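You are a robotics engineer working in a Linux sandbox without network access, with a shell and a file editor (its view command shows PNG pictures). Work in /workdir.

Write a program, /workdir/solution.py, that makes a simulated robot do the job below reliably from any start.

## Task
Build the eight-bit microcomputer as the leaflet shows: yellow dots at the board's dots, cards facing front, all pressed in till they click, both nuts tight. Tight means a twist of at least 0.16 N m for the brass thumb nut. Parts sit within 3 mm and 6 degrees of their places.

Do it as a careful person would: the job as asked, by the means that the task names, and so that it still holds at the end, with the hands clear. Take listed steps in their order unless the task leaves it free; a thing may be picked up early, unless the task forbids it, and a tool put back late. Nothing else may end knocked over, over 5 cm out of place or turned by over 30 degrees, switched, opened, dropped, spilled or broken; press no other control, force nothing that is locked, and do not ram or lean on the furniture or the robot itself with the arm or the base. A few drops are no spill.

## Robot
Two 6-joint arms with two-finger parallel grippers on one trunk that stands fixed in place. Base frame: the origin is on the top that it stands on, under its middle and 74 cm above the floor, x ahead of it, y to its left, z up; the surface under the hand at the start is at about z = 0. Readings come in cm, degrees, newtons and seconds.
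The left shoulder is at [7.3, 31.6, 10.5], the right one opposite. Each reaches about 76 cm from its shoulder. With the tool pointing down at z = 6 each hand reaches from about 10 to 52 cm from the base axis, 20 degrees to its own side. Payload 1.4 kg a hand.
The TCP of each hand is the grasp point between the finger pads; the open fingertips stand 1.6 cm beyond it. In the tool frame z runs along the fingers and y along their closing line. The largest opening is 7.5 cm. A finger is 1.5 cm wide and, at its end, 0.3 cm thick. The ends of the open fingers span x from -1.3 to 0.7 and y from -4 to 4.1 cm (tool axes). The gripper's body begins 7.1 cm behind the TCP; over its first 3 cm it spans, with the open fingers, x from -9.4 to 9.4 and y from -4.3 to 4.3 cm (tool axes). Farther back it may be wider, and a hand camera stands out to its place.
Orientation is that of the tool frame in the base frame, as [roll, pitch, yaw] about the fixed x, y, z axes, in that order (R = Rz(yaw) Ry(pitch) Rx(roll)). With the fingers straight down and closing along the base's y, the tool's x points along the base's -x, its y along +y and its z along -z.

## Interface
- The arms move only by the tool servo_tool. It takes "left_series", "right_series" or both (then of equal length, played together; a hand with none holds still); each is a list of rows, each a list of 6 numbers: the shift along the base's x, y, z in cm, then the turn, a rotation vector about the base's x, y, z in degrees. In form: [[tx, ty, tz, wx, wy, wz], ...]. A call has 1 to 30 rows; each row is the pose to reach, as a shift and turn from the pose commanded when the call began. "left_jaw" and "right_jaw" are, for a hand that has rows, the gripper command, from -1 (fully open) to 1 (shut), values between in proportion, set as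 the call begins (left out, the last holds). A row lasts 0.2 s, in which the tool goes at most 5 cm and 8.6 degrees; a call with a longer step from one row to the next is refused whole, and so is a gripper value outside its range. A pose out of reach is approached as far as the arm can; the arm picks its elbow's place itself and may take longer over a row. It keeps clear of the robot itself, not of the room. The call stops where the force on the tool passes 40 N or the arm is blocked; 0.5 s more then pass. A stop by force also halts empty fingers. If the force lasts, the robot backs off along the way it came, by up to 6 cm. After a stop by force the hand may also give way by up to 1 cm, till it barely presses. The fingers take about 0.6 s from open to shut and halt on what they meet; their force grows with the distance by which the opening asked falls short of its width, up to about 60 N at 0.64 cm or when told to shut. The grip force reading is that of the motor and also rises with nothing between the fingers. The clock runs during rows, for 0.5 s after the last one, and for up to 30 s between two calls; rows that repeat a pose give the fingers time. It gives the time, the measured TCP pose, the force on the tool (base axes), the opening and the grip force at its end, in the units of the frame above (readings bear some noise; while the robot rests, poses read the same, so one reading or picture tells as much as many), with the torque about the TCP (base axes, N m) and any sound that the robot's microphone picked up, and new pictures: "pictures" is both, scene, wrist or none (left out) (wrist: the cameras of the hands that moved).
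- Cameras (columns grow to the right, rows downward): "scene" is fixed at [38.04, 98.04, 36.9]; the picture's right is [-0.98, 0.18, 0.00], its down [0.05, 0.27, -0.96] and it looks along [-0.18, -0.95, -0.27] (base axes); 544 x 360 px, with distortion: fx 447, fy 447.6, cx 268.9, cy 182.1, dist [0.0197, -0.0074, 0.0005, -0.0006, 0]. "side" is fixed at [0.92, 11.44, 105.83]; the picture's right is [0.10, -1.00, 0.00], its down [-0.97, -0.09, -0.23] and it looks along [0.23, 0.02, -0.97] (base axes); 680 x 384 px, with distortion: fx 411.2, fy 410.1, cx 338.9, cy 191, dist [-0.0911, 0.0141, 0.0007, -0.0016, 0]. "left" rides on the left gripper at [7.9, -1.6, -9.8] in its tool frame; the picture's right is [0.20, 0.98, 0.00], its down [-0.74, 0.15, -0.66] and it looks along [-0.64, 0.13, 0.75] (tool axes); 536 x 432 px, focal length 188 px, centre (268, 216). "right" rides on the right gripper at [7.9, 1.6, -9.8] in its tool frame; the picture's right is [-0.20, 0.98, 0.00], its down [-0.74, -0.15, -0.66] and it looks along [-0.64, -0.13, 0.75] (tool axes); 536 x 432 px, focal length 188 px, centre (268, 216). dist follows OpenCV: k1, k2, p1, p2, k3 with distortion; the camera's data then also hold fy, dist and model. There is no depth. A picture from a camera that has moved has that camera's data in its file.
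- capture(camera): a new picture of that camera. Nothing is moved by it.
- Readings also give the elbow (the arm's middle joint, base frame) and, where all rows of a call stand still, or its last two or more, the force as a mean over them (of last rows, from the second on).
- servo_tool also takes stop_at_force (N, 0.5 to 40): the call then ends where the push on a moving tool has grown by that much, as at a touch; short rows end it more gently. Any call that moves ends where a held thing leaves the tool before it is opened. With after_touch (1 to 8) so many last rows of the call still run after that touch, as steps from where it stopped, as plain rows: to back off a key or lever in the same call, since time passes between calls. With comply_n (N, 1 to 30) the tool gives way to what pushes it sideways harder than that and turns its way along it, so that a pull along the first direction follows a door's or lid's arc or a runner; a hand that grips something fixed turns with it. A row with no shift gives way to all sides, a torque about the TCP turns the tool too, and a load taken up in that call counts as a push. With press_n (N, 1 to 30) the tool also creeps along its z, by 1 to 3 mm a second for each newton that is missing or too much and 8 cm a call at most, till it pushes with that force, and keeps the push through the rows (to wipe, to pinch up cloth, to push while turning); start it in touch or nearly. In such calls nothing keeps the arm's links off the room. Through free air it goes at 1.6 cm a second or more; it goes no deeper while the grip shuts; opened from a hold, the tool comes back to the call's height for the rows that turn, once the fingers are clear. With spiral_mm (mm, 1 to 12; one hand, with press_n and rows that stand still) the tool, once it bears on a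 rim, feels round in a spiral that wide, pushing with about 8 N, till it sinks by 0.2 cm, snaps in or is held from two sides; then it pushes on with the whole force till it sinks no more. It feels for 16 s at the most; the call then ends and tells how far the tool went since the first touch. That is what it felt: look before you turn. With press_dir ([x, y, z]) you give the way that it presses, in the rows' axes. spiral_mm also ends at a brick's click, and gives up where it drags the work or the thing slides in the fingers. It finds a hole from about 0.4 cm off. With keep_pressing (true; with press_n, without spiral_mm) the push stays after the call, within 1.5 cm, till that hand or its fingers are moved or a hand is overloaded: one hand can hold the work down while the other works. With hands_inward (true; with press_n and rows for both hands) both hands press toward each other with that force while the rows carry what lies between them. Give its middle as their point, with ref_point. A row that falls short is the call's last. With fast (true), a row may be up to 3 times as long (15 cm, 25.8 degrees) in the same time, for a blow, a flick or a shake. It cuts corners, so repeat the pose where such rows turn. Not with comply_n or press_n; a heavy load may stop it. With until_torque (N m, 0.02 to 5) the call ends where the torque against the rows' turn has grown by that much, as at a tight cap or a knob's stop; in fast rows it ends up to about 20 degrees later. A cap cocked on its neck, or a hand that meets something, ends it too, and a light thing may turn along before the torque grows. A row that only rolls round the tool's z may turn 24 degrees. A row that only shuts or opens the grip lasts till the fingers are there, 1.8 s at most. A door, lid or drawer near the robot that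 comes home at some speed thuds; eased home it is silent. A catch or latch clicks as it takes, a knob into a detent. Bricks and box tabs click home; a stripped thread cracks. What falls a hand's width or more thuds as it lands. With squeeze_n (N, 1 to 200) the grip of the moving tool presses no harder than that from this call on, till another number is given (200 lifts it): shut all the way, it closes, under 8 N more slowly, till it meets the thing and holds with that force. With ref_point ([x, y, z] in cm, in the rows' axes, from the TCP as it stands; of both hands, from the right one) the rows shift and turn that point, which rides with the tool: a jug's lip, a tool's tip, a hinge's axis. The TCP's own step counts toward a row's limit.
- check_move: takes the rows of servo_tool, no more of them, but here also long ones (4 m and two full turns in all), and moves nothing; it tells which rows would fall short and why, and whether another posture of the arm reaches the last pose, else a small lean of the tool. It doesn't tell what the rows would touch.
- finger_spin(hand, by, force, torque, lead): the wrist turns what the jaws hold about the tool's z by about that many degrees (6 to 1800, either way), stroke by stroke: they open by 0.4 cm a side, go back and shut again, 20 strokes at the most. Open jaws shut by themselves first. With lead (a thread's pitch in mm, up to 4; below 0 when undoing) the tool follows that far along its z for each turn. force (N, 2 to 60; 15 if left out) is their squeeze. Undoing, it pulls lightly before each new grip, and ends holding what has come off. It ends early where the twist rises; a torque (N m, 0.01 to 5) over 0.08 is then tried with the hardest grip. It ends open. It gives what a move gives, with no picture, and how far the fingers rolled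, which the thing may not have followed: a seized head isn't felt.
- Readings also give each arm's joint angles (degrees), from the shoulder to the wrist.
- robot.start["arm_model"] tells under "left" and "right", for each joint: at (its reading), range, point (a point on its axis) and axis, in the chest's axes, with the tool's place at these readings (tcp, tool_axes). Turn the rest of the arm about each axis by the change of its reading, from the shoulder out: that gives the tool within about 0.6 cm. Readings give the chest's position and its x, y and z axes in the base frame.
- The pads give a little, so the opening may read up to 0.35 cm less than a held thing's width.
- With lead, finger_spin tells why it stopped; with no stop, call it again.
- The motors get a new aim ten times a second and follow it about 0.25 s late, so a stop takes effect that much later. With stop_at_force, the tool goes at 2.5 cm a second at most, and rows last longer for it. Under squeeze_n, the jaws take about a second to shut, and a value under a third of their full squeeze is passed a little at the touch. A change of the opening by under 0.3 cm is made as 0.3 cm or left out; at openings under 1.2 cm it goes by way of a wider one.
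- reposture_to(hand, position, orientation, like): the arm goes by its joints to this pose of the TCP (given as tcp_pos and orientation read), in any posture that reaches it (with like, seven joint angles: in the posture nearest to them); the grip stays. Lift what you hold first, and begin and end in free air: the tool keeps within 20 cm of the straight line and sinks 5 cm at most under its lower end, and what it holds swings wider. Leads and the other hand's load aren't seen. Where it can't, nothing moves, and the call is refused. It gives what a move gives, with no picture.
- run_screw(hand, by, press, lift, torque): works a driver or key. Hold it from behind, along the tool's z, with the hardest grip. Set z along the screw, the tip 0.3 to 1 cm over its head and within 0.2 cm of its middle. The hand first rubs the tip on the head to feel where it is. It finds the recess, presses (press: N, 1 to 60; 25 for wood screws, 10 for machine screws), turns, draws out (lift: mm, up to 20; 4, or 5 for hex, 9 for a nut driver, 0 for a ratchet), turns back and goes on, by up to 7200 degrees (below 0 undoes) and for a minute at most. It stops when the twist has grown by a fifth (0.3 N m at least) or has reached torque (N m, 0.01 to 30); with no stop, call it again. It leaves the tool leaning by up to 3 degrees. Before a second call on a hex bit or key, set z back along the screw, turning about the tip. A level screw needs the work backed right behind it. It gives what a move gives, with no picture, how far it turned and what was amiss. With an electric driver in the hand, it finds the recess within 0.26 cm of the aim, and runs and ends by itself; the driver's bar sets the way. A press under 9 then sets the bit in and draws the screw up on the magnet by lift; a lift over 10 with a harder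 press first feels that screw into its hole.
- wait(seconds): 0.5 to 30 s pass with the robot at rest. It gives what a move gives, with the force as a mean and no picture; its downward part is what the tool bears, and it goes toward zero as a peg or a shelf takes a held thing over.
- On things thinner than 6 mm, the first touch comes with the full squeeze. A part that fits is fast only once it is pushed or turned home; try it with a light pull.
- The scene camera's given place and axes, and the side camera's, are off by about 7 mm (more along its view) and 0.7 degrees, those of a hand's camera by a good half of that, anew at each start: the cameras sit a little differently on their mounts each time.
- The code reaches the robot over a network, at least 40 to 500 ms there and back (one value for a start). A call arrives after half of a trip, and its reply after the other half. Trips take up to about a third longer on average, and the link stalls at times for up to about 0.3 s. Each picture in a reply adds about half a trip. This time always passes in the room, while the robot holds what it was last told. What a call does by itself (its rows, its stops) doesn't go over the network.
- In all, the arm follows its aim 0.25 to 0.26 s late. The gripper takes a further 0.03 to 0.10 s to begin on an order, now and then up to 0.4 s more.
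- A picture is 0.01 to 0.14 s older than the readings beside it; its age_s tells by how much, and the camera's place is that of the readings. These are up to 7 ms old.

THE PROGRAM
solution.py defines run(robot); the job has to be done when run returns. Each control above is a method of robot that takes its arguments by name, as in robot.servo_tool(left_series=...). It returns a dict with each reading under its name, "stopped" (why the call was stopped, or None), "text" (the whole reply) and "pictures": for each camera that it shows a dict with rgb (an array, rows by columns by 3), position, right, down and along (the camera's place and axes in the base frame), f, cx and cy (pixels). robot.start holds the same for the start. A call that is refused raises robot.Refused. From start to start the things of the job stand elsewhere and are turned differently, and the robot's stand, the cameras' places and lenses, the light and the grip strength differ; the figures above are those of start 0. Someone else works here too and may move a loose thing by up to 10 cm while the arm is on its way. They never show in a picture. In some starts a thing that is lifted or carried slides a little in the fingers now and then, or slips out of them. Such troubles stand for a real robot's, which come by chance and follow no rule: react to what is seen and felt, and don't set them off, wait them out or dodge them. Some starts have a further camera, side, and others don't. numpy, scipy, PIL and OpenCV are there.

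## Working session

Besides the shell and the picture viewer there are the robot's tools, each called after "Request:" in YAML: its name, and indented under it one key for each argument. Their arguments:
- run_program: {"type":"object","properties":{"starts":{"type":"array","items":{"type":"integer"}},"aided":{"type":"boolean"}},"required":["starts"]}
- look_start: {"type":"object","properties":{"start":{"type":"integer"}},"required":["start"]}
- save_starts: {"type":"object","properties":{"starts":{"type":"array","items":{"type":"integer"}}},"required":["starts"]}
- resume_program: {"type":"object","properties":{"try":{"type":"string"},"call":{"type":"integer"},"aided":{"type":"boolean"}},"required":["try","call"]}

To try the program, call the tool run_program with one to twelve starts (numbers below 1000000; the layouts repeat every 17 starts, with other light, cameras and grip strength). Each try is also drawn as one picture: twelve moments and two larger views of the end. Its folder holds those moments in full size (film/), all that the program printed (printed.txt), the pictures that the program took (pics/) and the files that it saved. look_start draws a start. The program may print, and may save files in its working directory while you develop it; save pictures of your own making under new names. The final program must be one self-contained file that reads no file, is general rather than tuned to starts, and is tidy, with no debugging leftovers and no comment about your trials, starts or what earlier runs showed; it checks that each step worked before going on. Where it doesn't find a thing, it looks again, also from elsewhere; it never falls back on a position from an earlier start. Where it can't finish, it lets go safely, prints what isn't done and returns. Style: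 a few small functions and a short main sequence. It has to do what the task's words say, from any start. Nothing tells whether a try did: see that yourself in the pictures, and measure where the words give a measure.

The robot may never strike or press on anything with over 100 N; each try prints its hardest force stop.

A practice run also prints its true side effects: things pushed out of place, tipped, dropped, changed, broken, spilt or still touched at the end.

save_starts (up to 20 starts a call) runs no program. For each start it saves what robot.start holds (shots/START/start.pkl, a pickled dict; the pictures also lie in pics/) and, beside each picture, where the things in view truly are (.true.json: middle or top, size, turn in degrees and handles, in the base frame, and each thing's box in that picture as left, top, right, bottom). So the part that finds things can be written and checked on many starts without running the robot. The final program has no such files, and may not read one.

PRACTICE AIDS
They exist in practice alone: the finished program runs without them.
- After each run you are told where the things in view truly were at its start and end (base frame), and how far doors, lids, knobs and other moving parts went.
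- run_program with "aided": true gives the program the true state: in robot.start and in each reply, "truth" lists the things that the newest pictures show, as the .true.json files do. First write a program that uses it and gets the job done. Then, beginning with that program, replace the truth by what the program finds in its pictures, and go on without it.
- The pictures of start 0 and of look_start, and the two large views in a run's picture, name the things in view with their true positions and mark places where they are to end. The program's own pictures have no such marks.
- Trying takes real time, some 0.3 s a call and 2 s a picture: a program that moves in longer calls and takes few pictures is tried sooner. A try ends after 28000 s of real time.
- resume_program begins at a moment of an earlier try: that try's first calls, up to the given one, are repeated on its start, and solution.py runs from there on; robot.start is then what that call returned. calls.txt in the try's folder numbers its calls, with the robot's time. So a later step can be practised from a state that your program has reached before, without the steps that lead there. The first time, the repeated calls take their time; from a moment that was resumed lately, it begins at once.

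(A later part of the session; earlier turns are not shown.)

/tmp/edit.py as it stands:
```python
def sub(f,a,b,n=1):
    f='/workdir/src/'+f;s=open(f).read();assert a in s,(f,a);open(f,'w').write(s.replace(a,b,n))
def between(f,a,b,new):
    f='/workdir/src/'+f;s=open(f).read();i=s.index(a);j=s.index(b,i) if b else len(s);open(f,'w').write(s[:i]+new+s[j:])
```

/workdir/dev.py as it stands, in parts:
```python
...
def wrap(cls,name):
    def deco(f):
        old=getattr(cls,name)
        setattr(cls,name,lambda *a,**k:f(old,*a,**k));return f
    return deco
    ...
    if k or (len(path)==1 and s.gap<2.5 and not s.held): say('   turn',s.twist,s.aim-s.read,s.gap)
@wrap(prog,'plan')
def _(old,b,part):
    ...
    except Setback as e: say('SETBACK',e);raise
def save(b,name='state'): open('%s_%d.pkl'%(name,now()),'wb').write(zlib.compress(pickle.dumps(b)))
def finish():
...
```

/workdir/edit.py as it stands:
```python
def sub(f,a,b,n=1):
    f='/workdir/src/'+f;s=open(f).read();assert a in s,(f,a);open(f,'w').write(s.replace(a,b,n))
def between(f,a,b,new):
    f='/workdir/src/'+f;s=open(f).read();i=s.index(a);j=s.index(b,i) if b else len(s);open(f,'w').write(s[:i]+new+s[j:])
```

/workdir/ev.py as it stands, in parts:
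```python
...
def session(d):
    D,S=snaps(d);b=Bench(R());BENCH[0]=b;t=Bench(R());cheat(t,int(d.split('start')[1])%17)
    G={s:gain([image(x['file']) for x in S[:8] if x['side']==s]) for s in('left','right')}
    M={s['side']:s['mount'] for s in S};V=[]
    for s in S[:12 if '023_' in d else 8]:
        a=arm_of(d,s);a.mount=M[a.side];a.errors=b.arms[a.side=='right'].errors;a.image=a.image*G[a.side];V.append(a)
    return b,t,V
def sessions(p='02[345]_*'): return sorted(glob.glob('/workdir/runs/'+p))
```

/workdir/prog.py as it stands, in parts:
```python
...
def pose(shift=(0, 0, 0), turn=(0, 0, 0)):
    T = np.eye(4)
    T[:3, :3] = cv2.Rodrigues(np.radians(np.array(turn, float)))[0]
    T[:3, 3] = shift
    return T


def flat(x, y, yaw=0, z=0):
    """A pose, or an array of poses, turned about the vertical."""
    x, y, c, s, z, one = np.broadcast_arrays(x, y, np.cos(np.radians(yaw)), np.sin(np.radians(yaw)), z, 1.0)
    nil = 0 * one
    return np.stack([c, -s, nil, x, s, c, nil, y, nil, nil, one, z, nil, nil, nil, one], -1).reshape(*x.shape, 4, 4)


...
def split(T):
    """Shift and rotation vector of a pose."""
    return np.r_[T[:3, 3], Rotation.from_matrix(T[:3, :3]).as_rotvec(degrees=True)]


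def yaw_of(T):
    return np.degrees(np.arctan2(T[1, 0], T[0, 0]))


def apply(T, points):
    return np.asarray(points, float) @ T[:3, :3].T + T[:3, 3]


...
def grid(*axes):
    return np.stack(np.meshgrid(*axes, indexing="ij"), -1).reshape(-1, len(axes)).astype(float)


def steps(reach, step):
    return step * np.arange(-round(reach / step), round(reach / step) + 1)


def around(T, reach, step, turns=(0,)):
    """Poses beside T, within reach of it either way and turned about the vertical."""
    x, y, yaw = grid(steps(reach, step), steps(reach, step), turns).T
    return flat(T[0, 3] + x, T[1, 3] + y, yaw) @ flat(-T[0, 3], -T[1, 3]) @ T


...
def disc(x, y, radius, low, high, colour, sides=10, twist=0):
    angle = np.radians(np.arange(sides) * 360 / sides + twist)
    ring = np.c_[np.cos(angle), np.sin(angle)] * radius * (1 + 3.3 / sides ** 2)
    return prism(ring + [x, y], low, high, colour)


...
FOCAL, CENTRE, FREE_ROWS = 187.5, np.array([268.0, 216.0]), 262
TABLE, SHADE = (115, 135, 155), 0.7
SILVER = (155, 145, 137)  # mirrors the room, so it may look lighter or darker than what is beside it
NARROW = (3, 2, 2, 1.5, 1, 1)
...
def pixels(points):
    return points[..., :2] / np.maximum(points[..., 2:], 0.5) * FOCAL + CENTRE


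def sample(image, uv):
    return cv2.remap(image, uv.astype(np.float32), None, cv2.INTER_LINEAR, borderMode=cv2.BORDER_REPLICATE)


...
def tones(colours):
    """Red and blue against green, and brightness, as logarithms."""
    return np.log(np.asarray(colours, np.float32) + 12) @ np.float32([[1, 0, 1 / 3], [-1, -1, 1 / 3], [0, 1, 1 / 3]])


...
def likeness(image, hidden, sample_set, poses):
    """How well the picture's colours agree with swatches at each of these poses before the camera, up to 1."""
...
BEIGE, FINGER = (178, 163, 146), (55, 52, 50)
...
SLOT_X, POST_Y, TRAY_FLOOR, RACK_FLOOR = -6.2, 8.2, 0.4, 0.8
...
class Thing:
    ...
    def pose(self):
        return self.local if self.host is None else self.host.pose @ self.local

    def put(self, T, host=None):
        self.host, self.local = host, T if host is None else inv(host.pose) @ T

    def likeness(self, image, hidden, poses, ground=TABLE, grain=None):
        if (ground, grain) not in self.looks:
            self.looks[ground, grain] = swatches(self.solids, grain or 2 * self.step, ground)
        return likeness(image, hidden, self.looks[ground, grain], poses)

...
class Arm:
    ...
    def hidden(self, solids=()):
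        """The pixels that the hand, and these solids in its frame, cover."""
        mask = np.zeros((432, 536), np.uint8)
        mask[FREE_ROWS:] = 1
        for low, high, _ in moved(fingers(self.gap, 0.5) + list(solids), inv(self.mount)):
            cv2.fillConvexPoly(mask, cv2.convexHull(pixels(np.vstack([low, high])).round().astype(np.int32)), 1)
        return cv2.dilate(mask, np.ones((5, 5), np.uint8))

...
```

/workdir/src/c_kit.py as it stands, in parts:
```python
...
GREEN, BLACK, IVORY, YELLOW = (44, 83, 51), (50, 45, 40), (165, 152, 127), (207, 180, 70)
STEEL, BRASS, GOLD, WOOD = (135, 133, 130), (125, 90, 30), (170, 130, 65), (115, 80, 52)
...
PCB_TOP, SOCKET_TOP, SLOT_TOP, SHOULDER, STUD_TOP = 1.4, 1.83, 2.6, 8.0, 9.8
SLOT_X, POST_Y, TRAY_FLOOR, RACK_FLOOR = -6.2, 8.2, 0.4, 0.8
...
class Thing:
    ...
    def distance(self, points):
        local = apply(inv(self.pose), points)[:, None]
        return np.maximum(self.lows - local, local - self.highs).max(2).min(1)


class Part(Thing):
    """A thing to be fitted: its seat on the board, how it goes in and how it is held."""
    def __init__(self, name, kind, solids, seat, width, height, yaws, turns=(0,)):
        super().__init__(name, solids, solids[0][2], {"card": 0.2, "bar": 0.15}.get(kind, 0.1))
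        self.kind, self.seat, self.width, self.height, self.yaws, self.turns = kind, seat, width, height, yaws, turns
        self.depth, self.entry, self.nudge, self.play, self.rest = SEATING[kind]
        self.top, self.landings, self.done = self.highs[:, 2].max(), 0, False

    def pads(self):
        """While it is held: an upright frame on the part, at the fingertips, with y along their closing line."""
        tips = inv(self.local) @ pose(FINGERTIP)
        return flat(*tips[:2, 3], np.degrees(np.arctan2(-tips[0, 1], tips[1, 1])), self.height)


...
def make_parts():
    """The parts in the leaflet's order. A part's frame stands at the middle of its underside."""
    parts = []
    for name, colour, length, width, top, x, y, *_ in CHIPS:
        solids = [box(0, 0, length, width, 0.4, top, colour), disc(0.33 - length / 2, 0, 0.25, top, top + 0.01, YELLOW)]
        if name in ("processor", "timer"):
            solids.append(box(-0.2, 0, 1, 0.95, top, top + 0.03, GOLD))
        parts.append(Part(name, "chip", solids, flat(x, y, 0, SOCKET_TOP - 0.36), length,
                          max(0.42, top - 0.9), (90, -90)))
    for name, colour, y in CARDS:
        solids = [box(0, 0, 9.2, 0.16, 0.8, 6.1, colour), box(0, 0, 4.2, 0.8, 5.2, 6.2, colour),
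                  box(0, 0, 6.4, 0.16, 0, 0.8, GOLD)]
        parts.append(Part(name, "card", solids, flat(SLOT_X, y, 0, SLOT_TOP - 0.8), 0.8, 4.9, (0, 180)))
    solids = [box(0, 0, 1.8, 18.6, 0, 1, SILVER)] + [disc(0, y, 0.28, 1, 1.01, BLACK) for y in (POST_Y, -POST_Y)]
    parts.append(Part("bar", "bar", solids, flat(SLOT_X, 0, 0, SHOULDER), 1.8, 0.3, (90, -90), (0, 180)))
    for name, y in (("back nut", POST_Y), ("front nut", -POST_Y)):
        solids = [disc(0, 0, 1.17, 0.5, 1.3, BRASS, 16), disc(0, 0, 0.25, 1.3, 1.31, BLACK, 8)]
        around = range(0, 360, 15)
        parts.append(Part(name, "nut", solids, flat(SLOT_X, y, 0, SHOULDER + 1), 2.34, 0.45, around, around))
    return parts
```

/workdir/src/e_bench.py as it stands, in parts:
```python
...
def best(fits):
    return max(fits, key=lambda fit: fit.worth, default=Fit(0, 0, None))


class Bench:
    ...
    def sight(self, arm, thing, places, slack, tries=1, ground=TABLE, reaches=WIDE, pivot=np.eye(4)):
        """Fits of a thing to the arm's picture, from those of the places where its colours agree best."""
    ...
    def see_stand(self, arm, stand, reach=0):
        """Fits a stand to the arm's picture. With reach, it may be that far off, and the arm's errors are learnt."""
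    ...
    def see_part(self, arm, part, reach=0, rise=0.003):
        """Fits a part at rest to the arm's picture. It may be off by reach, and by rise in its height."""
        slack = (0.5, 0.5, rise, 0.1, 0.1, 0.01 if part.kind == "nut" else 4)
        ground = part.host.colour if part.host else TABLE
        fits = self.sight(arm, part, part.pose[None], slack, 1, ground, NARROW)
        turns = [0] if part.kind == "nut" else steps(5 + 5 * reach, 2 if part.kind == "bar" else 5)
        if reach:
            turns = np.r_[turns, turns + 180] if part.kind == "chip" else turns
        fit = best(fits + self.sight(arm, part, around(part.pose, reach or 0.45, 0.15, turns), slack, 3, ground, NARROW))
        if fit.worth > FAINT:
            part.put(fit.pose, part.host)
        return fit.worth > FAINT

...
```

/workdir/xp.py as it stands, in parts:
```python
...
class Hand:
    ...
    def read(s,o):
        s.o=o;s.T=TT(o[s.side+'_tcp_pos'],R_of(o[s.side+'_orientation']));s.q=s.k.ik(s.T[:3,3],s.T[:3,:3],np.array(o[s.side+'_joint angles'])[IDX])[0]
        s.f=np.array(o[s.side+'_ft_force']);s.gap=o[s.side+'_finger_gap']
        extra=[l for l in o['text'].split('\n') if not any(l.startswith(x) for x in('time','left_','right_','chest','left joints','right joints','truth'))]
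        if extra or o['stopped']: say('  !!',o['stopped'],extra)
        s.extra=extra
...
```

View /workdir/start0/pics/000_side.png

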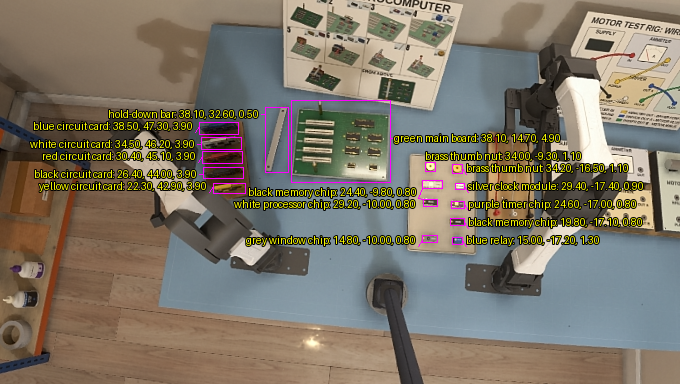

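```bash
cd /workdir && cat data.py ev.py hv.py tr.py plantest.py && ls runs | tr '\n' ' '
```

```text
import pickle,glob,os,numpy as np,cv2
from prog import *
np.set_printoptions(precision=2,suppress=True,linewidth=200)
def image(f): return cv2.imread(f)[...,::-1].astype(np.float32)
def snaps(d):
    D=pickle.load(open(d+'/data.pkl','rb'));S=D['snaps'] or []
    F=sorted((f for f in glob.glob(d+'/pics/*.png') if '/000_' not in f),key=lambda f:int(f.split('/')[-1].split('_')[0]))[-len(S):]
    for s,f in zip(S,F): s['file']=f
    return D,S
def arm_of(run,s):
    a=Arm.__new__(Arm);a.side,a.read,a.gap,a.mount,a.errors,a.held=s['side'],s['read'],s['gap'],s['mount'],s['errors'].copy(),None;a.n=s['n'];a.truth=s['truth']
    a.image=image(s['file']);return a
PARTS={p.name:p for p in make_parts()}
def fits(pattern,name):
    for d in sorted(glob.glob('/workdir/runs/'+pattern)):
        if not os.path.exists(d+'/data.pkl'): continue
        D,S=snaps(d);run=d.split('/')[-1];S={s['n']:s for s in S}
        last={}
        for s in S.values(): last[s['side']]=s['mount']
        for f in D['fits'] or []:
            if name in f['name'] and f['n'] in S:
                s=dict(S[f['n']],mount=last[f['side']]);a=arm_of(run,s)
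                hidden=a.hidden(moved(PARTS[s['held'][0]].solids,s['held'][1]) if s['held'] and f['name']!=s['held'][0] else [])
                yield dict(f,run=run,arm=a,image=a.image,hidden=hidden,held=s['held'])
def ortho(image,T,z,x0,x1,y0,y1,res):
    X,Y=np.meshgrid(np.arange(x0,x1,1/res),np.arange(y1,y0,-1/res));P=apply(T,np.stack([X,Y,0*X+z],-1));uv=pixels(P).astype(np.float32)
    return cv2.remap(image,uv,None,cv2.INTER_CUBIC),uv,P
import os;os.chdir('/tmp')
import sys;sys.path.insert(0,'/workdir')
import dev,prog,time,data
from dev import *
from data import snaps,arm_of,image,fits as old_fits,PARTS
import glob
class R:
    start={s+k:v for s,y in(('left',30),('right',-30)) for k,v in(('_tcp_pos',[35,y,12]),('_orientation',[180,0,180]),('_finger_gap',7.5),('_wrist_torque',[0,0,0]),('_ft_force',[0,0,0]),('_finger_force',0))}|dict(text='',time=0,stopped=None)
def gain(ims):
    p=np.array(ims)[:,:262:3,::3].reshape(-1,3)+20;r=p[:,2]/p[:,0]
    return np.float32(TABLE/(np.median(p[r>np.percentile(r,75)],0)-20))
def session(d):
    D,S=snaps(d);b=Bench(R());BENCH[0]=b;t=Bench(R());cheat(t,int(d.split('start')[1])%17)
    G={s:gain([image(x['file']) for x in S[:8] if x['side']==s]) for s in('left','right')}
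    M={s['side']:s['mount'] for s in S};V=[]
    for s in S[:12 if '023_' in d else 8]:
        a=arm_of(d,s);a.mount=M[a.side];a.errors=b.arms[a.side=='right'].errors;a.image=a.image*G[a.side];V.append(a)
    return b,t,V
def sessions(p='02[345]_*'): return sorted(glob.glob('/workdir/runs/'+p))
from ev import *
def held_cases(pattern,kind):
    for d in sessions(pattern):
        b,t,V=session(d);D,S=snaps(d);S={s['n']:s for s in S};G={s:gain([image(x['file']) for x in list(S.values())[:8] if x['side']==s]) for s in('left','right')}
        P={p.name:p for p in b.parts};last=None
        for f in D['fits']:
            s=S.get(f['n'])
            if f['name']!='board' or not s or not s['held'] or f['q']<.25 or P[s['held'][0]].kind!=kind or not s['truth']: continue
            p=P[s['held'][0]];tr=true_rel(s['truth'],p)
            if tr is None: continue
            a=arm_of(d,s);a.image=a.image*G[a.side];b.board.put(a.camera@f['T'])
            for q in b.parts: q.host=q.local=None
            for n,L in f['on'].items(): P[n].host,P[n].local=b.board,L
            a.held=p;p.host,p.local=a,s['held'][1]
            yield d[-2:],b,a,p,tr
import sys,re
from data import *
def rel(truth,part,idx=None):
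    B=[t for t in truth if 'main' in t['name']]
    if not B: return None
    S=flat(*B[0]['centre'][:2],B[0]['yaw'])@part.seat
    w=part.name.split();key=w[0]+' c' if part.kind=='card' else w[-2] if w[-1]=='chip' else w[-1]
    C=[t for t in truth if key in t['name']]
    if not C: return None
    c=min(C,key=lambda t:norm(t['centre'][:2]-S[:2,3]))
    return np.r_[apply(inv(S),[*c['centre'][:2],c['foot_top_z'][0]]),(c['yaw']-B[0]['yaw']+180)%360-180,c['tilt']]
if __name__=='__main__':
    d,name=sys.argv[1:3];d=glob.glob('runs/'+d)[0]
    D,S=snaps(d);S={s['n']:s for s in S};on=False
    for l in open(d+'/log.txt'):
        if 'FIT' in l: on=name in l
        if not on or 'see board' in l or 'see rack' in l or 'see tray' in l or 'settle' in l: continue
        m=re.match(r'\[(\d+)\].*see (.*) q (\S+).* rel (\[.*?\])',l)
        if m: print(m[1],'q',m[3],m[4],'true',rel(S[int(m[1])]['truth'],PARTS[m[2]]),'gap',S[int(m[1])]['gap'])
        elif 'see' not in l: print(l.strip()[:130])
import os;os.chdir('/tmp')
from dev import *
class R:
    start={s+k:v for s,y in(('left',30),('right',-30)) for k,v in(('_tcp_pos',[35,y,12]),('_orientation',[180,0,180]),('_finger_gap',7.5),('_wrist_torque',[0,0,0]),('_ft_force',[0,0,0]),('_finger_force',0))}|dict(text='',time=0,stopped=None)
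for lay in map(int,sys.argv[1:]):
    b=Bench(R());cheat(b,lay);out=[];t0=time.time()
    for p in b.parts:
        s=''
        try:
            for _ in range(3):
                a,g,spot=prog.plan(b,p);s+='%s%.0f'%(a.side[0],np.degrees(np.arccos(-g[2,2])))
                if spot is None: break
                p.put(spot);s+='>'
        except Setback: s+='FAIL'
        p.put(b.board.pose@p.seat,b.board)
        if p.kind=='nut':
            try: a,t=prog.strokes(b,p);s+='(%s%.0f:%d)'%(a.side[0],np.degrees(np.arccos(-t[0][2,2])),6*len(t))
            except Setback: s+='(FAIL)'
        out.append(s)
    print(lay,' '.join(out[:7]),'|',' '.join(out[7:12]),'|',' '.join(out[12:]),'%.0fs'%(time.time()-t0),flush=True)
002_start0 003_start0 004_start0 005_start0 006_start0 007_start1 008_start1 009_start1 010_start4 011_start4 012_start4 013_start4 014_start4 015_start4 016_start4 017_start4 018_start4 019_start4 020_start4 021_start1 021_start14 021_start4 022_start4 023_start17 023_start19 023_start20 023_start22 023_start23 023_start24 023_start25 023_start26 023_start29 023_start30 024_start34 024_start35 024_start36 024_start37 024_start38 024_start39 025_start51 025_start52 025_start53 025_start54 026_start0 
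```

```bash
cd /workdir && python - <<'E'
import re
s=open('dev.py').read()
i=s.index("@wrap(prog,'plan')");j=s.index("def save(")
print(s[i:j])
E
cat > t1.py <<'E'
from ev import *
import sys
for d in sessions('023_*')[int(sys.argv[1])::2]:
    b,t,V=session(d)
    b.board.put(t.board.pose);b.tray.put(t.tray.pose);b.rack.put(t.rack.pose)
    for v in V[10:12]:
        ok=b.see_stand(v,b.tray,5)
        out=[]
        print(d[-2:],v.side,ok,'%.2f'%LAST['q'],split(inv(b.tray.pose)@v.camera)[:3])
        for p,tp in zip(b.parts,t.parts):
            if tp.host is not t.tray or 'second' in p.name or 'front' in p.name: continue
            t0=time.time()
            x,y,yaw=grid(steps(8,.25),steps(12,.25),[0] if p.kind=='nut' else np.arange(0,360,10)).T
            places=b.tray.pose@flat(x,y,yaw,TRAY_FLOOR)
            F=b.sight(v,p,places,(0.5,0.5,.003,.1,.1,.01 if p.kind=='nut' else 4),8,BEIGE,NARROW)
            F.sort(key=lambda f:-f.worth)
            s=''
            for f in F[:4]:
                L=inv(b.tray.pose)@f.pose
                k=min((q for q in t.parts if q.host is t.tray),key=lambda q:norm(q.local[:2,3]-L[:2,3]))
                dd=norm(k.local[:2,3]-L[:2,3]);dy=abs((yaw_of(L)-yaw_of(k.local)+180)%360-180)
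                s+=' | %.2f q%.2f %-6s'%(f.worth,f.quality,(k.name.split()[-2 if k.name.endswith('chip') else -1][:4]+('' if dy<20 or k.kind=='nut' else '~' if dy>160 else '?')) if dd<1 else '-')
            print('   %-8s'%p.name[:8],s,'%.1fs'%(time.time()-t0))
E
export OMP_NUM_THREADS=1; (python t1.py 0 > /tmp/o0 2>&1 &  python t1.py 1 > /tmp/o1 2>&1; wait); head -48 /tmp/o0
```

```text
@wrap(prog,'plan')
def _(old,b,part):
    t=time.time();r=old(b,part);g=r[1];say(' plan',part.name,r[0].side,'tilt %.0f'%np.degrees(np.arccos(-g[2,2])),r[0].solve(part.pose@g),None if r[2] is None else split(r[2]),'%.1fs'%(time.time()-t));return r
@wrap(prog,'strokes')
def _(old,b,part):
    r=old(b,part);say(' strokes',r[0].side,len(r[1])*6,'tilt %.0f'%np.degrees(np.arccos(-r[1][0][2,2])));return r
for name in('insert','press_chip','tighten','set_down','pick'):
    wrap(prog,name)(lambda old,*a,name=name:(say(' '+name),old(*a))[1])
@wrap(prog,'fit')
def _(old,b,part):
    save(b);say('FIT',part.name,'real %.0f cpu %.0f'%(time.time()-T0,time.process_time()))
    try: return old(b,part)
    except Setback as e: say('SETBACK',e);raise

17 right True 0.52 [  6.76 -12.9   20.62]
   processo  | 0.20 q0.26 proc~  | 0.19 q0.20 -      | 0.18 q0.14 proc~  | 0.17 q0.12 proc?  1.2s
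   first me  | 0.48 q0.61 memo   | 0.47 q0.60 memo   | 0.46 q0.53 memo   | 0.41 q0.40 memo   0.9s
   window c  | 0.44 q0.42 memo   | 0.42 q0.38 wind   | 0.35 q0.27 wind   | 0.31 q0.20 memo   0.9s
   timer     | 0.29 q0.40 time   | 0.24 q0.29 time   | 0.24 q0.25 time   | 0.19 q0.19 time   0.9s
   clock     | 0.28 q0.21 -      | 0.25 q0.16 -      | 0.25 q0.15 -      | 0.23 q0.13 -      0.7s
   relay     | 0.30 q0.52 rela   | 0.30 q0.50 rela   | 0.30 q0.48 rela   | 0.19 q0.22 rela?  0.8s
   back nut  | 0.14 q0.14 memo   | 0.14 q0.14 memo   | 0.13 q0.16 -      | 0.12 q0.12 -      0.2s
17 right True 0.66 [ 3.66 -0.81 20.53]
   processo  | 0.34 q0.40 proc   | 0.10 q0.04 nut    | 0.10 q0.04 nut    | 0.09 q0.03 nut    1.1s
   first me  | 0.50 q0.58 memo   | 0.34 q0.24 memo   | 0.30 q0.25 memo   | 0.26 q0.21 memo   0.9s
   window c  | 0.33 q0.42 memo   | 0.26 q0.22 memo   | 0.20 q0.15 memo   | 0.20 q0.15 memo   0.9s
   timer     | 0.41 q0.62 time   | 0.41 q0.61 time   | 0.41 q0.60 time   | 0.17 q0.14 time   1.0s
   clock     | 0.35 q0.44 cloc   | 0.18 q0.12 -      | 0.18 q0.11 -      | 0.18 q0.10 -      0.8s
   relay     | 0.12 q0.15 memo?  | 0.12 q0.15 -      | 0.09 q0.10 -      | 0.00 q0.00 -      0.8s
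   back nut  | 0.17 q0.14 -      | 0.14 q0.12 memo   | 0.12 q0.13 -      | 0.12 q0.15 memo   0.2s
20 right True 0.56 [  3.66 -16.84  21.8 ]
   processo  | 0.18 q0.12 proc?  | 0.17 q0.12 proc?  | 0.17 q0.14 proc?  | 0.16 q0.11 proc?  1.3s
   first me  | 0.51 q0.60 memo   | 0.47 q0.60 memo   | 0.42 q0.48 memo   | 0.39 q0.45 memo   1.0s
   window c  | 0.38 q0.38 wind   | 0.28 q0.24 wind   | 0.23 q0.17 wind   | 0.23 q0.15 wind   1.1s
   timer     | 0.30 q0.50 time   | 0.30 q0.50 time   | 0.28 q0.44 time   | 0.25 q0.42 time   1.1s
   clock     | 0.28 q0.27 memo?  | 0.24 q0.24 -      | 0.23 q0.25 -      | 0.22 q0.23 -      0.9s
   relay     | 0.32 q0.74 rela   | 0.26 q0.51 rela   | 0.17 q0.18 rela?  | 0.15 q0.11 rela?  0.8s
   back nut  | 0.19 q0.24 memo   | 0.17 q0.17 memo   | 0.16 q0.18 -      | 0.15 q0.19 -      0.2s
20 right True 0.60 [ 2.2  -2.57 21.85]
   processo  | 0.38 q0.42 proc   | 0.38 q0.42 proc   | 0.15 q0.08 proc?  | 0.15 q0.08 proc?  1.3s
   first me  | 0.47 q0.48 memo   | 0.46 q0.45 memo   | 0.34 q0.29 memo   | 0.28 q0.25 memo?  1.0s
   window c  | 0.23 q0.20 memo   | 0.22 q0.17 memo   | 0.21 q0.15 memo?  | 0.20 q0.17 memo   1.0s
   timer     | 0.25 q0.43 time   | 0.24 q0.43 time   | 0.14 q0.17 time   | 0.14 q0.17 time   1.0s
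   clock     | 0.21 q0.18 -      | 0.20 q0.16 -      | 0.20 q0.13 -      | 0.19 q0.12 -      0.8s
   relay     | 0.13 q0.16 memo?  | 0.12 q0.17 memo?  | 0.12 q0.21 memo   | 0.11 q0.14 -      0.8s
   back nut  | 0.14 q0.16 -      | 0.13 q0.15 memo   | 0.13 q0.12 memo   | 0.12 q0.12 memo   0.2s
23 right True 0.57 [  3.55 -16.89  21.74]
   processo  | 0.22 q0.18 proc?  | 0.21 q0.21 proc?  | 0.20 q0.14 proc?  | 0.19 q0.14 proc?  1.1s
   first me  | 0.45 q0.63 memo   | 0.43 q0.59 memo   | 0.39 q0.51 memo   | 0.39 q0.57 memo   0.9s
   window c  | 0.51 q0.54 wind   | 0.50 q0.53 wind   | 0.37 q0.29 wind   | 0.26 q0.17 wind   0.9s
   timer     | 0.33 q0.54 time   | 0.32 q0.49 time   | 0.28 q0.45 time   | 0.22 q0.24 time   0.9s
   clock     | 0.28 q0.22 -      | 0.24 q0.19 wind   | 0.24 q0.14 -      | 0.24 q0.16 -      0.7s
   relay     | 0.37 q0.82 rela   | 0.36 q0.81 rela   | 0.19 q0.18 rela?  | 0.15 q0.15 rela?  0.8s
   back nut  | 0.18 q0.25 memo   | 0.18 q0.25 memo   | 0.16 q0.23 -      | 0.15 q0.21 -      0.2s
23 right True 0.57 [ 1.69 -2.96 21.46]
   processo  | 0.40 q0.43 proc   | 0.39 q0.43 proc   | 0.21 q0.15 proc   | 0.19 q0.10 proc   1.2s
   first me  | 0.54 q0.58 memo   | 0.53 q0.58 memo   | 0.33 q0.24 memo   | 0.32 q0.28 memo   0.9s
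   window c  | 0.24 q0.24 cloc   | 0.21 q0.19 cloc   | 0.17 q0.10 -      | 0.13 q0.05 -      1.0s
   timer     | 0.29 q0.46 time   | 0.29 q0.43 time   | 0.25 q0.33 time   | 0.15 q0.17 time?  1.0s
   clock     | 0.30 q0.26 cloc   | 0.27 q0.19 cloc?  | 0.23 q0.17 -      | 0.21 q0.11 cloc?  0.8s
   relay     | 0.17 q0.34 cloc   | 0.11 q0.12 memo?  | 0.10 q0.12 -      | 0.10 q0.11 -      0.8s
   back nut  | 0.16 q0.16 -      | 0.14 q0.13 memo   | 0.14 q0.16 memo   | 0.13 q0.11 memo   0.2s
```

```bash
cd /workdir && ls runs/023_start17/pics | tr '\n' ' '; python mont.py /tmp/m.png 2 1.5 rot crop=0,0,536,300 $(ls runs/023_start17/pics/*right.png | tail -2) $(ls runs/023_start20/pics/*right.png | tail -2); cat mont.py | head -30
```

```text
000_left.json 000_left.png 000_right.json 000_right.png 000_scene.json 000_scene.png 000_side.json 000_side.png 010_right.json 010_right.png 013_right.json 013_right.png 015_right.json 015_right.png 018_right.json 018_right.png 023_left.json 023_left.png 026_left.json 026_left.png 028_left.json 028_left.png 031_left.json 031_left.png 033_left.json 033_left.png 036_left.json 036_left.png 041_right.json 041_right.png 044_right.json 044_right.png import sys,cv2,numpy as np
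# usage: mont.py out cols scale [rot] files...
out,cols,sc=sys.argv[1],int(sys.argv[2]),float(sys.argv[3])
fs=sys.argv[4:]
rot=False
if fs[0]=='rot': rot=True; fs=fs[1:]
crop=None
if fs[0].startswith('crop='): crop=[int(a) for a in fs[0][5:].split(',')]; fs=fs[1:]
ims=[]
for f in fs:
    im=cv2.imread(f)
    if crop: im=im[crop[1]:crop[3],crop[0]:crop[2]]
    if rot: im=im[::-1,::-1]
    im=cv2.resize(im,None,fx=sc,fy=sc,interpolation=cv2.INTER_CUBIC if sc>=1 else cv2.INTER_AREA)
    cv2.putText(im,f.split('/')[-1][:-4],(3,14),0,0.45,(0,255,255),1)
    ims.append(im)
H=max(i.shape[0] for i in ims);W=max(i.shape[1] for i in ims)
ims=[cv2.copyMakeBorder(i,0,H-i.shape[0],0,W-i.shape[1],cv2.BORDER_CONSTANT) for i in ims]
while len(ims)%cols: ims.append(np.zeros_like(ims[0]))
cv2.imwrite(out,np.vstack([np.hstack(ims[i:i+cols]) for i in range(0,len(ims),cols)]))
```

View /tmp/m.png

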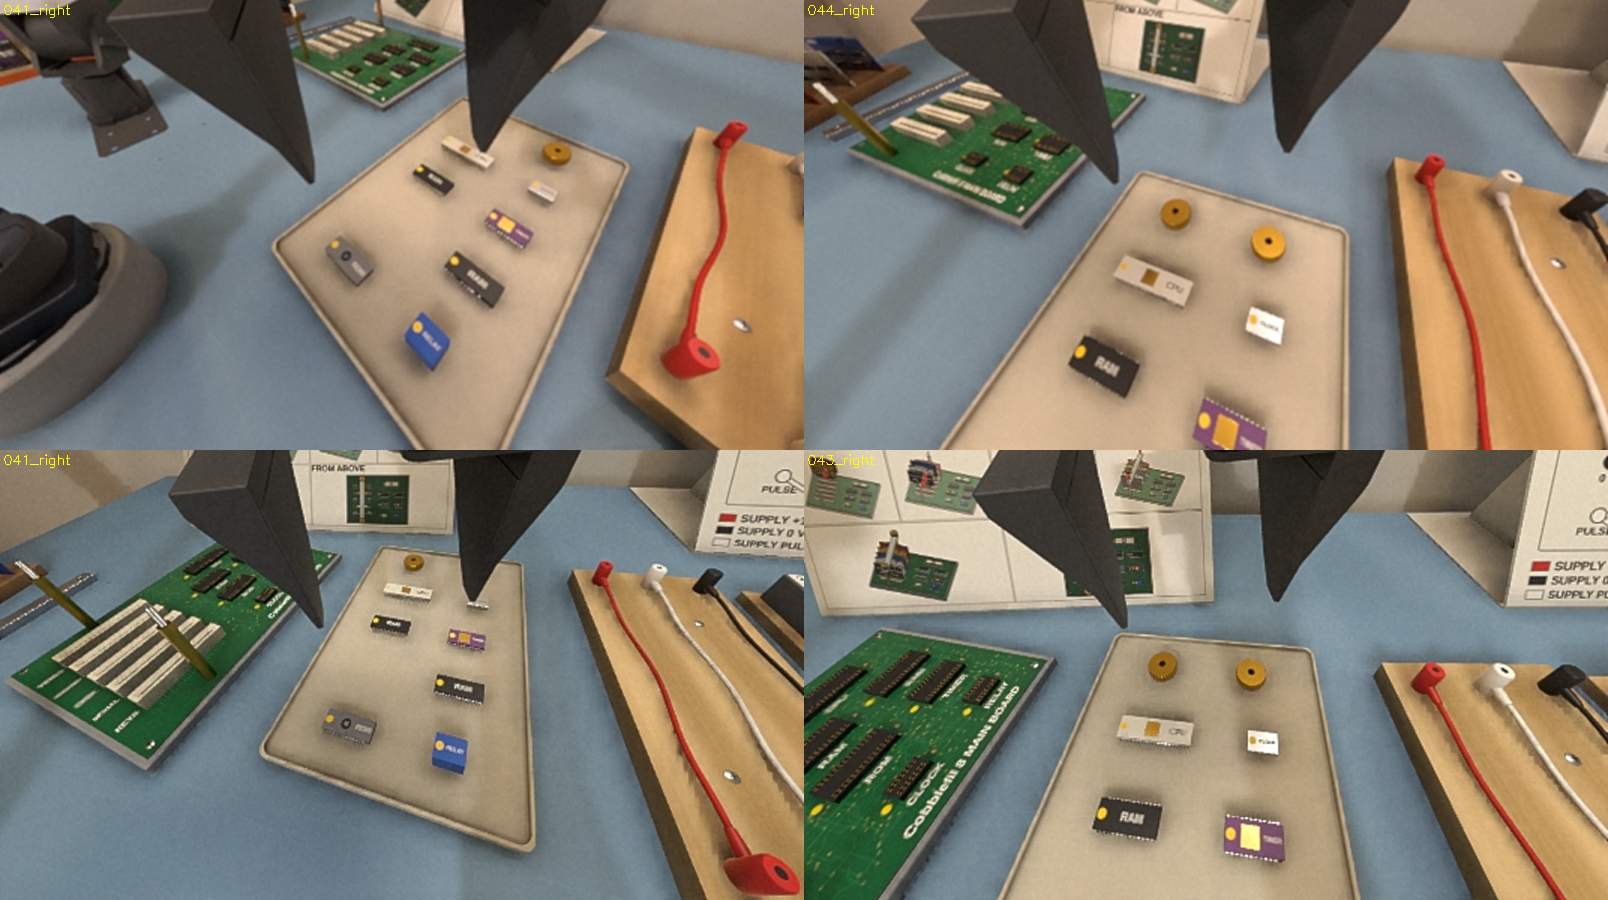

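```bash
cd /workdir && cat > t2.py <<'E'
from ev import *
for d in sessions('023_*')[:6]:
    b,t,V=session(d)
    b.board.put(t.board.pose);b.tray.put(t.tray.pose);b.rack.put(t.rack.pose)
    v=V[11];b.see_stand(v,b.tray,5)
    for k in (13,14):
        p,tp=b.parts[k],t.parts[k]
        T=b.tray.pose@tp.local
        pl=around(T,.8,.1)
        L=p.likeness(v.image,v.hidden(),inv(v.camera)@pl,BEIGE);k=L.argmax()
        pts,want,sh,w=p.looks[BEIGE,None]
        col=sample(v.image,pixels(apply(inv(v.camera)@pl[k],pts))[None])[0]
        F=b.sight(v,p,T[None],(0.5,0.5,.003,.1,.1,.01),1,BEIGE,NARROW)
        print(d[-2:],'%.2f'%L.max(),(pl[k]-T)[:2,3],split(tp.local)[:3],(sh.T@col).round()[:2].tolist(),F[0][:2] if F else None)
E
python t2.py
```

```text
17 0.26 [-0.3 -0.2] [3.5  9.66 0.4 ] [[139.0, 96.0, 23.0], [188.0, 137.0, 46.0]] (np.float64(0.14928942602445236), np.float64(0.40588975448338893))
17 0.30 [-0.2 -0.4] [-3.71  9.58  0.4 ] [[119.0, 81.0, 20.0], [143.0, 101.0, 35.0]] (np.float64(0.20277732893898642), np.float64(0.5217452212869447))
19 0.26 [-0.4 -0.2] [3.47 9.62 0.4 ] [[156.0, 114.0, 44.0], [168.0, 123.0, 41.0]] (np.float64(0.19283112498597063), np.float64(0.6373779659278478))
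19 0.30 [-0.1 -0.4] [-3.74  9.54  0.4 ] [[95.0, 64.0, 21.0], [139.0, 100.0, 34.0]] (np.float64(0.22950457163707702), np.float64(0.6628930962712507))
20 0.18 [-0.1  0.1] [3.52 9.56 0.4 ] [[95.0, 59.0, 13.0], [171.0, 123.0, 43.0]] (np.float64(0.13146645758986344), np.float64(0.5968807221016557))
20 0.27 [ 0.  -0.3] [-3.71  9.53  0.4 ] [[83.0, 51.0, 12.0], [142.0, 100.0, 32.0]] (np.float64(0.1993579026523886), np.float64(0.5699630412459646))
22 0.28 [-0.4 -0.2] [3.51 9.67 0.4 ] [[145.0, 104.0, 36.0], [171.0, 125.0, 40.0]] (np.float64(0.20023681223404266), np.float64(0.615528415601683))
22 0.29 [-0.1 -0.3] [-3.69  9.57  0.4 ] [[79.0, 48.0, 12.0], [141.0, 101.0, 34.0]] (np.float64(0.22061107640676578), np.float64(0.624382164435407))
23 0.27 [-0.3 -0.1] [3.57 9.6  0.4 ] [[143.0, 103.0, 46.0], [174.0, 126.0, 39.0]] (np.float64(0.1956451581690356), np.float64(0.6155333175483161))
23 0.30 [-0.1 -0.3] [-3.61  9.61  0.4 ] [[82.0, 52.0, 15.0], [135.0, 96.0, 31.0]] (np.float64(0.22077448079621625), np.float64(0.5887066607748142))
24 0.25 [-0.4 -0.1] [3.49 9.56 0.4 ] [[217.0, 162.0, 53.0], [209.0, 156.0, 57.0]] (np.float64(0.16704175430798307), np.float64(0.5830170750385173))
24 0.30 [-0.2 -0.4] [-3.71  9.58  0.4 ] [[135.0, 93.0, 26.0], [158.0, 113.0, 38.0]] (np.float64(0.1976982135427032), np.float64(0.5291937731936801))
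```

```bash
cd /workdir && python - <<'E'
from edit import *
sub('c_kit.py','solids = [disc(0, 0, 1.17, 0.5, 1.3, BRASS, 16), disc(0, 0, 0.25, 1.3, 1.31, BLACK, 8)]','solids = [disc(0, 0, 1.17, 0.5, 1.3, (155, 112, 36), 16), disc(0, 0, 0.25, 1.3, 1.31, (90, 60, 18), 8)]')
sub('c_kit.py','''        around = range(0, 360, 15)
        parts.append(Part(name, "nut", solids, flat(SLOT_X, y, 0, SHOULDER + 1), 2.34, 0.45, around, around))''','''        every_way = range(0, 360, 15)
        parts.append(Part(name, "nut", solids, flat(SLOT_X, y, 0, SHOULDER + 1), 2.34, 0.45, every_way, every_way))''')
sub('c_kit.py','''        self.top, self.landings, self.done = self.highs[:, 2].max(), 0, False
''','''        self.top, self.mark = self.highs[:, 2].max(), solids[1][1].mean(0)
        self.landings, self.done = 0, False
''')
s=open('src/f_survey.py').read().rstrip()+'''


def yellow_patches(view):
    """The rays to a picture's yellow patches, among which are the chips' dots and the nuts."""
    tone = tones(view.image)
    mask = (tone[..., 1] < -0.55) & (tone[..., 0] > 0) & (view.hidden() == 0)
    _, _, sizes, centres = cv2.connectedComponentsWithStats(np.uint8(mask))
    uv = centres[1:][sizes[1:, cv2.CC_STAT_AREA] > 4]
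    return np.c_[(uv - CENTRE) / FOCAL, np.ones(len(uv))]


def beneath(bench, view, ray, height):
    """What bears a thing whose top, at that height, lies on a ray; and the frame on it under that point."""
    for host, level in ((bench.tray, TRAY_FLOOR), (bench.board, SOCKET_TOP - 0.2), (None, 0)):
        frame = host.pose if host else pose()
        camera = inv(frame) @ view.camera
        eye, way = camera[:3, 3], camera[:3, :3] @ ray
        point = eye + way * (level + height - eye[2]) / min(way[2], -0.01)
        if host is None or (np.abs(point) < host.highs[0])[:2].all():
            return host, frame @ flat(*point[:2], 0, level)


def candidates(bench, view, parts, middle):
    """For each yellow patch about the middle that no known thing explains: its host, and each part's best fit there."""
    known = [part for part in bench.parts if part.local is not None and part not in parts]
    for ray in yellow_patches(view):
        host, T = beneath(bench, view, ray, 1)
        if norm(T[:2, 3] - middle[:2]) < 13 and all(other.distance(apply(T, [[0, 0, 1]]))[0] > 0.7 for other in known):
            fits = []
            for part in parts:
                foot = beneath(bench, view, ray, part.mark[2])[1]
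                places = foot @ flat(0, 0, np.arange(0, 1 if part.kind == "nut" else 360, 6)) @ flat(*-part.mark[:2])
                fits.append(best(bench.sight(view, part, places, part.slack(0.003 if host is bench.tray else 0.3),
                                             12 if part.colour == SILVER else 2, host.colour if host else TABLE, NARROW)))
            yield host, T, fits
'''
open('src/f_survey.py','w').write(s)
sub('c_kit.py','''    def pads(self):''','''    def slack(self, rise):
        """How freely a fit may shift and turn it while it lies at rest."""
        return 0.5, 0.5, rise, 0.1, 0.1, 0.01 if self.kind == "nut" else 4

    def pads(self):''')
sub('e_bench.py','''        slack = (0.5, 0.5, rise, 0.1, 0.1, 0.01 if part.kind == "nut" else 4)
        ground = part.host.colour if part.host else TABLE
''','''        slack, ground = part.slack(rise), part.host.colour if part.host else TABLE
''')
E
./build.sh; cat > t1.py <<'E'
from ev import *
import sys
for d in sessions('023_*')[int(sys.argv[1])::2]:
    b,t,V=session(d)
    b.board.put(t.board.pose);b.tray.put(t.tray.pose);b.rack.put(t.rack.pose)
    P=[p for p in b.parts if p.kind in('chip','nut') and 'second' not in p.name and 'front' not in p.name]
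    for v in V[10:12]:
        t0=time.time();ok=b.see_stand(v,b.tray,5)
        print(d[-2:],v.side,ok,'%.2f'%LAST['q'],split(inv(b.tray.pose)@v.camera)[:3])
        for host,T,F in candidates(b,v,P,b.tray.pose[:3,3]):
            L=inv(b.tray.pose)@T
            k=min((q for q in t.parts if q.host is t.tray),key=lambda q:norm(apply(q.local,q.mark)[:2]-L[:2,3]))
            dd=norm(apply(k.local,k.mark)[:2]-L[:2,3])
            s=''
            for p,f in zip(P,F):
                good=dd<1.3 and p.name.split()[-2:][0 if p.name.endswith('chip') else -1]==k.name.split()[-2:][0 if p.name.endswith('chip') else -1]
                dy=0 if f.pose is None else abs((yaw_of(inv(b.tray.pose)@f.pose)-yaw_of(k.local)+180)%360-180)
                s+=' %2.0f%s'%(100*f.worth,('*' if dy<12 or p.kind=='nut' else '?') if good else ' ')
            print('   %-8s'%(k.name[:8] if dd<1.3 else '-'),s)
        print('  %.1fs'%(time.time()-t0))
E
export OMP_NUM_THREADS=1; (python t1.py 0 > /tmp/o0 2>&1 &  python t1.py 1 > /tmp/o1 2>&1; wait); head -48 /tmp/o0; cat /tmp/o0 /tmp/o1 | grep -E "clock|\?"
```

```text
17 right True 0.52 [  6.76 -12.9   20.62]
   relay      8  10  13   7  15  31*  3 
   first me   9  48* 44  11  31  13   6 
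   window c  10  17  42* 11  25   9   5 
   timer     10  11  19  10? 24  10   6 
   second m  12  45* 29   8  28  12  12 
   back nut   6   5   7   6   8   3  25*
   -         11  11  18  10  19  10   6 
  3.5s
17 right True 0.66 [ 3.66 -0.81 20.53]
   timer      9   8   7   7? 13   7   7 
   timer     10  16  12  41* 18  11   6 
   second m  12  50* 18   9  26  14   5 
   clock     10   7  14   4  37*  5   5 
   -         14   6   9   4  17   5   9 
   processo  34*  4   9   4  17   6   5 
   back nut   5   6   7   5  10   4  32*
   front nu   4   6   8   5   8   3  43*
  3.8s
20 right True 0.56 [  3.66 -16.84  21.8 ]
   relay      8   9  14   7  15  32*  4 
   window c  12  19  38* 10  26  10   5 
   first me  10  47* 33  10  30  14   8 
   timer     10  10  14  11? 16   9   9 
   second m  15  50* 29   9  29  14   8 
   -         13  12  15  10  25   8   8 
   front nu   7   7   8   6   9   6  29*
  3.9s
20 right True 0.60 [ 2.2  -2.57 21.85]
   timer      8  10   8  25* 17   8   4 
   second m  12  47* 29  11  27  14   5 
   clock      6   5   6   5  26*  5   5 
   -          9   6  10   5  20   5   8 
   processo  38*  8   9   4  21   6   5 
   back nut   4   5   6   5   5   3  29*
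   front nu   6   4   5   5   7   3  41*
  3.7s
23 right True 0.57 [  3.55 -16.89  21.74]
   relay      9  12  14   8  17  37*  4 
   window c  13  19  51*  8  27  10   6 
   first me  12  45* 30  10  27  13   7 
   timer     10  11  14  14? 19   9   7 
   second m  11  30* 14  11  23   9   9 
   -         15  12  17  10  23   9  10 
   back nut   9   9   9  11  11   8  15*
   front nu  10   5   5   6   8   5  25*
  3.9s
23 right True 0.57 [ 1.69 -2.96 21.46]
   timer     10  11  19  10? 24  10   6 
   timer      9   8   7   7? 13   7   7 
   clock     10   7  14   4  37*  5   5 
   timer     10  10  14  11? 16   9   9 
   clock      6   5   6   5  26*  5   5 
   timer     10  11  14  14? 19   9   7 
   clock     12   8  12   7  44* 17   7 
   timer     11  10  14  10? 17   8   9 
   timer      9   8  14   7? 20  13   4 
   clock     10   6   9   6  35*  9   6 
   timer      9  10  17   9? 20   9   6 
   processo   9?  7   9   3  13   4   3 
   timer     12  14  19  13? 26  13   8 
   second m  10  15? 16   8  24   7   8 
   timer     10   8  14   8? 18  10   5 
   clock     12  10  13   7  45* 13   7 
   timer     12  11  15  13? 22  10   8 
   timer     10  10  15   8? 17  11   4 
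   clock     11   7  20   7  42*  8   6 
   timer     10  11  18   9? 22   9   7 
   timer      7  14   8  12? 15   9   9 
   clock      9   6  17   4  43* 13   5 
   timer     11  11  18  11? 19   9  11 
   timer     13  11  18  12? 18   8   9 
   timer     10  10  15  10? 14   9   6 
   clock     12  13  14   7  38* 14   6 
```

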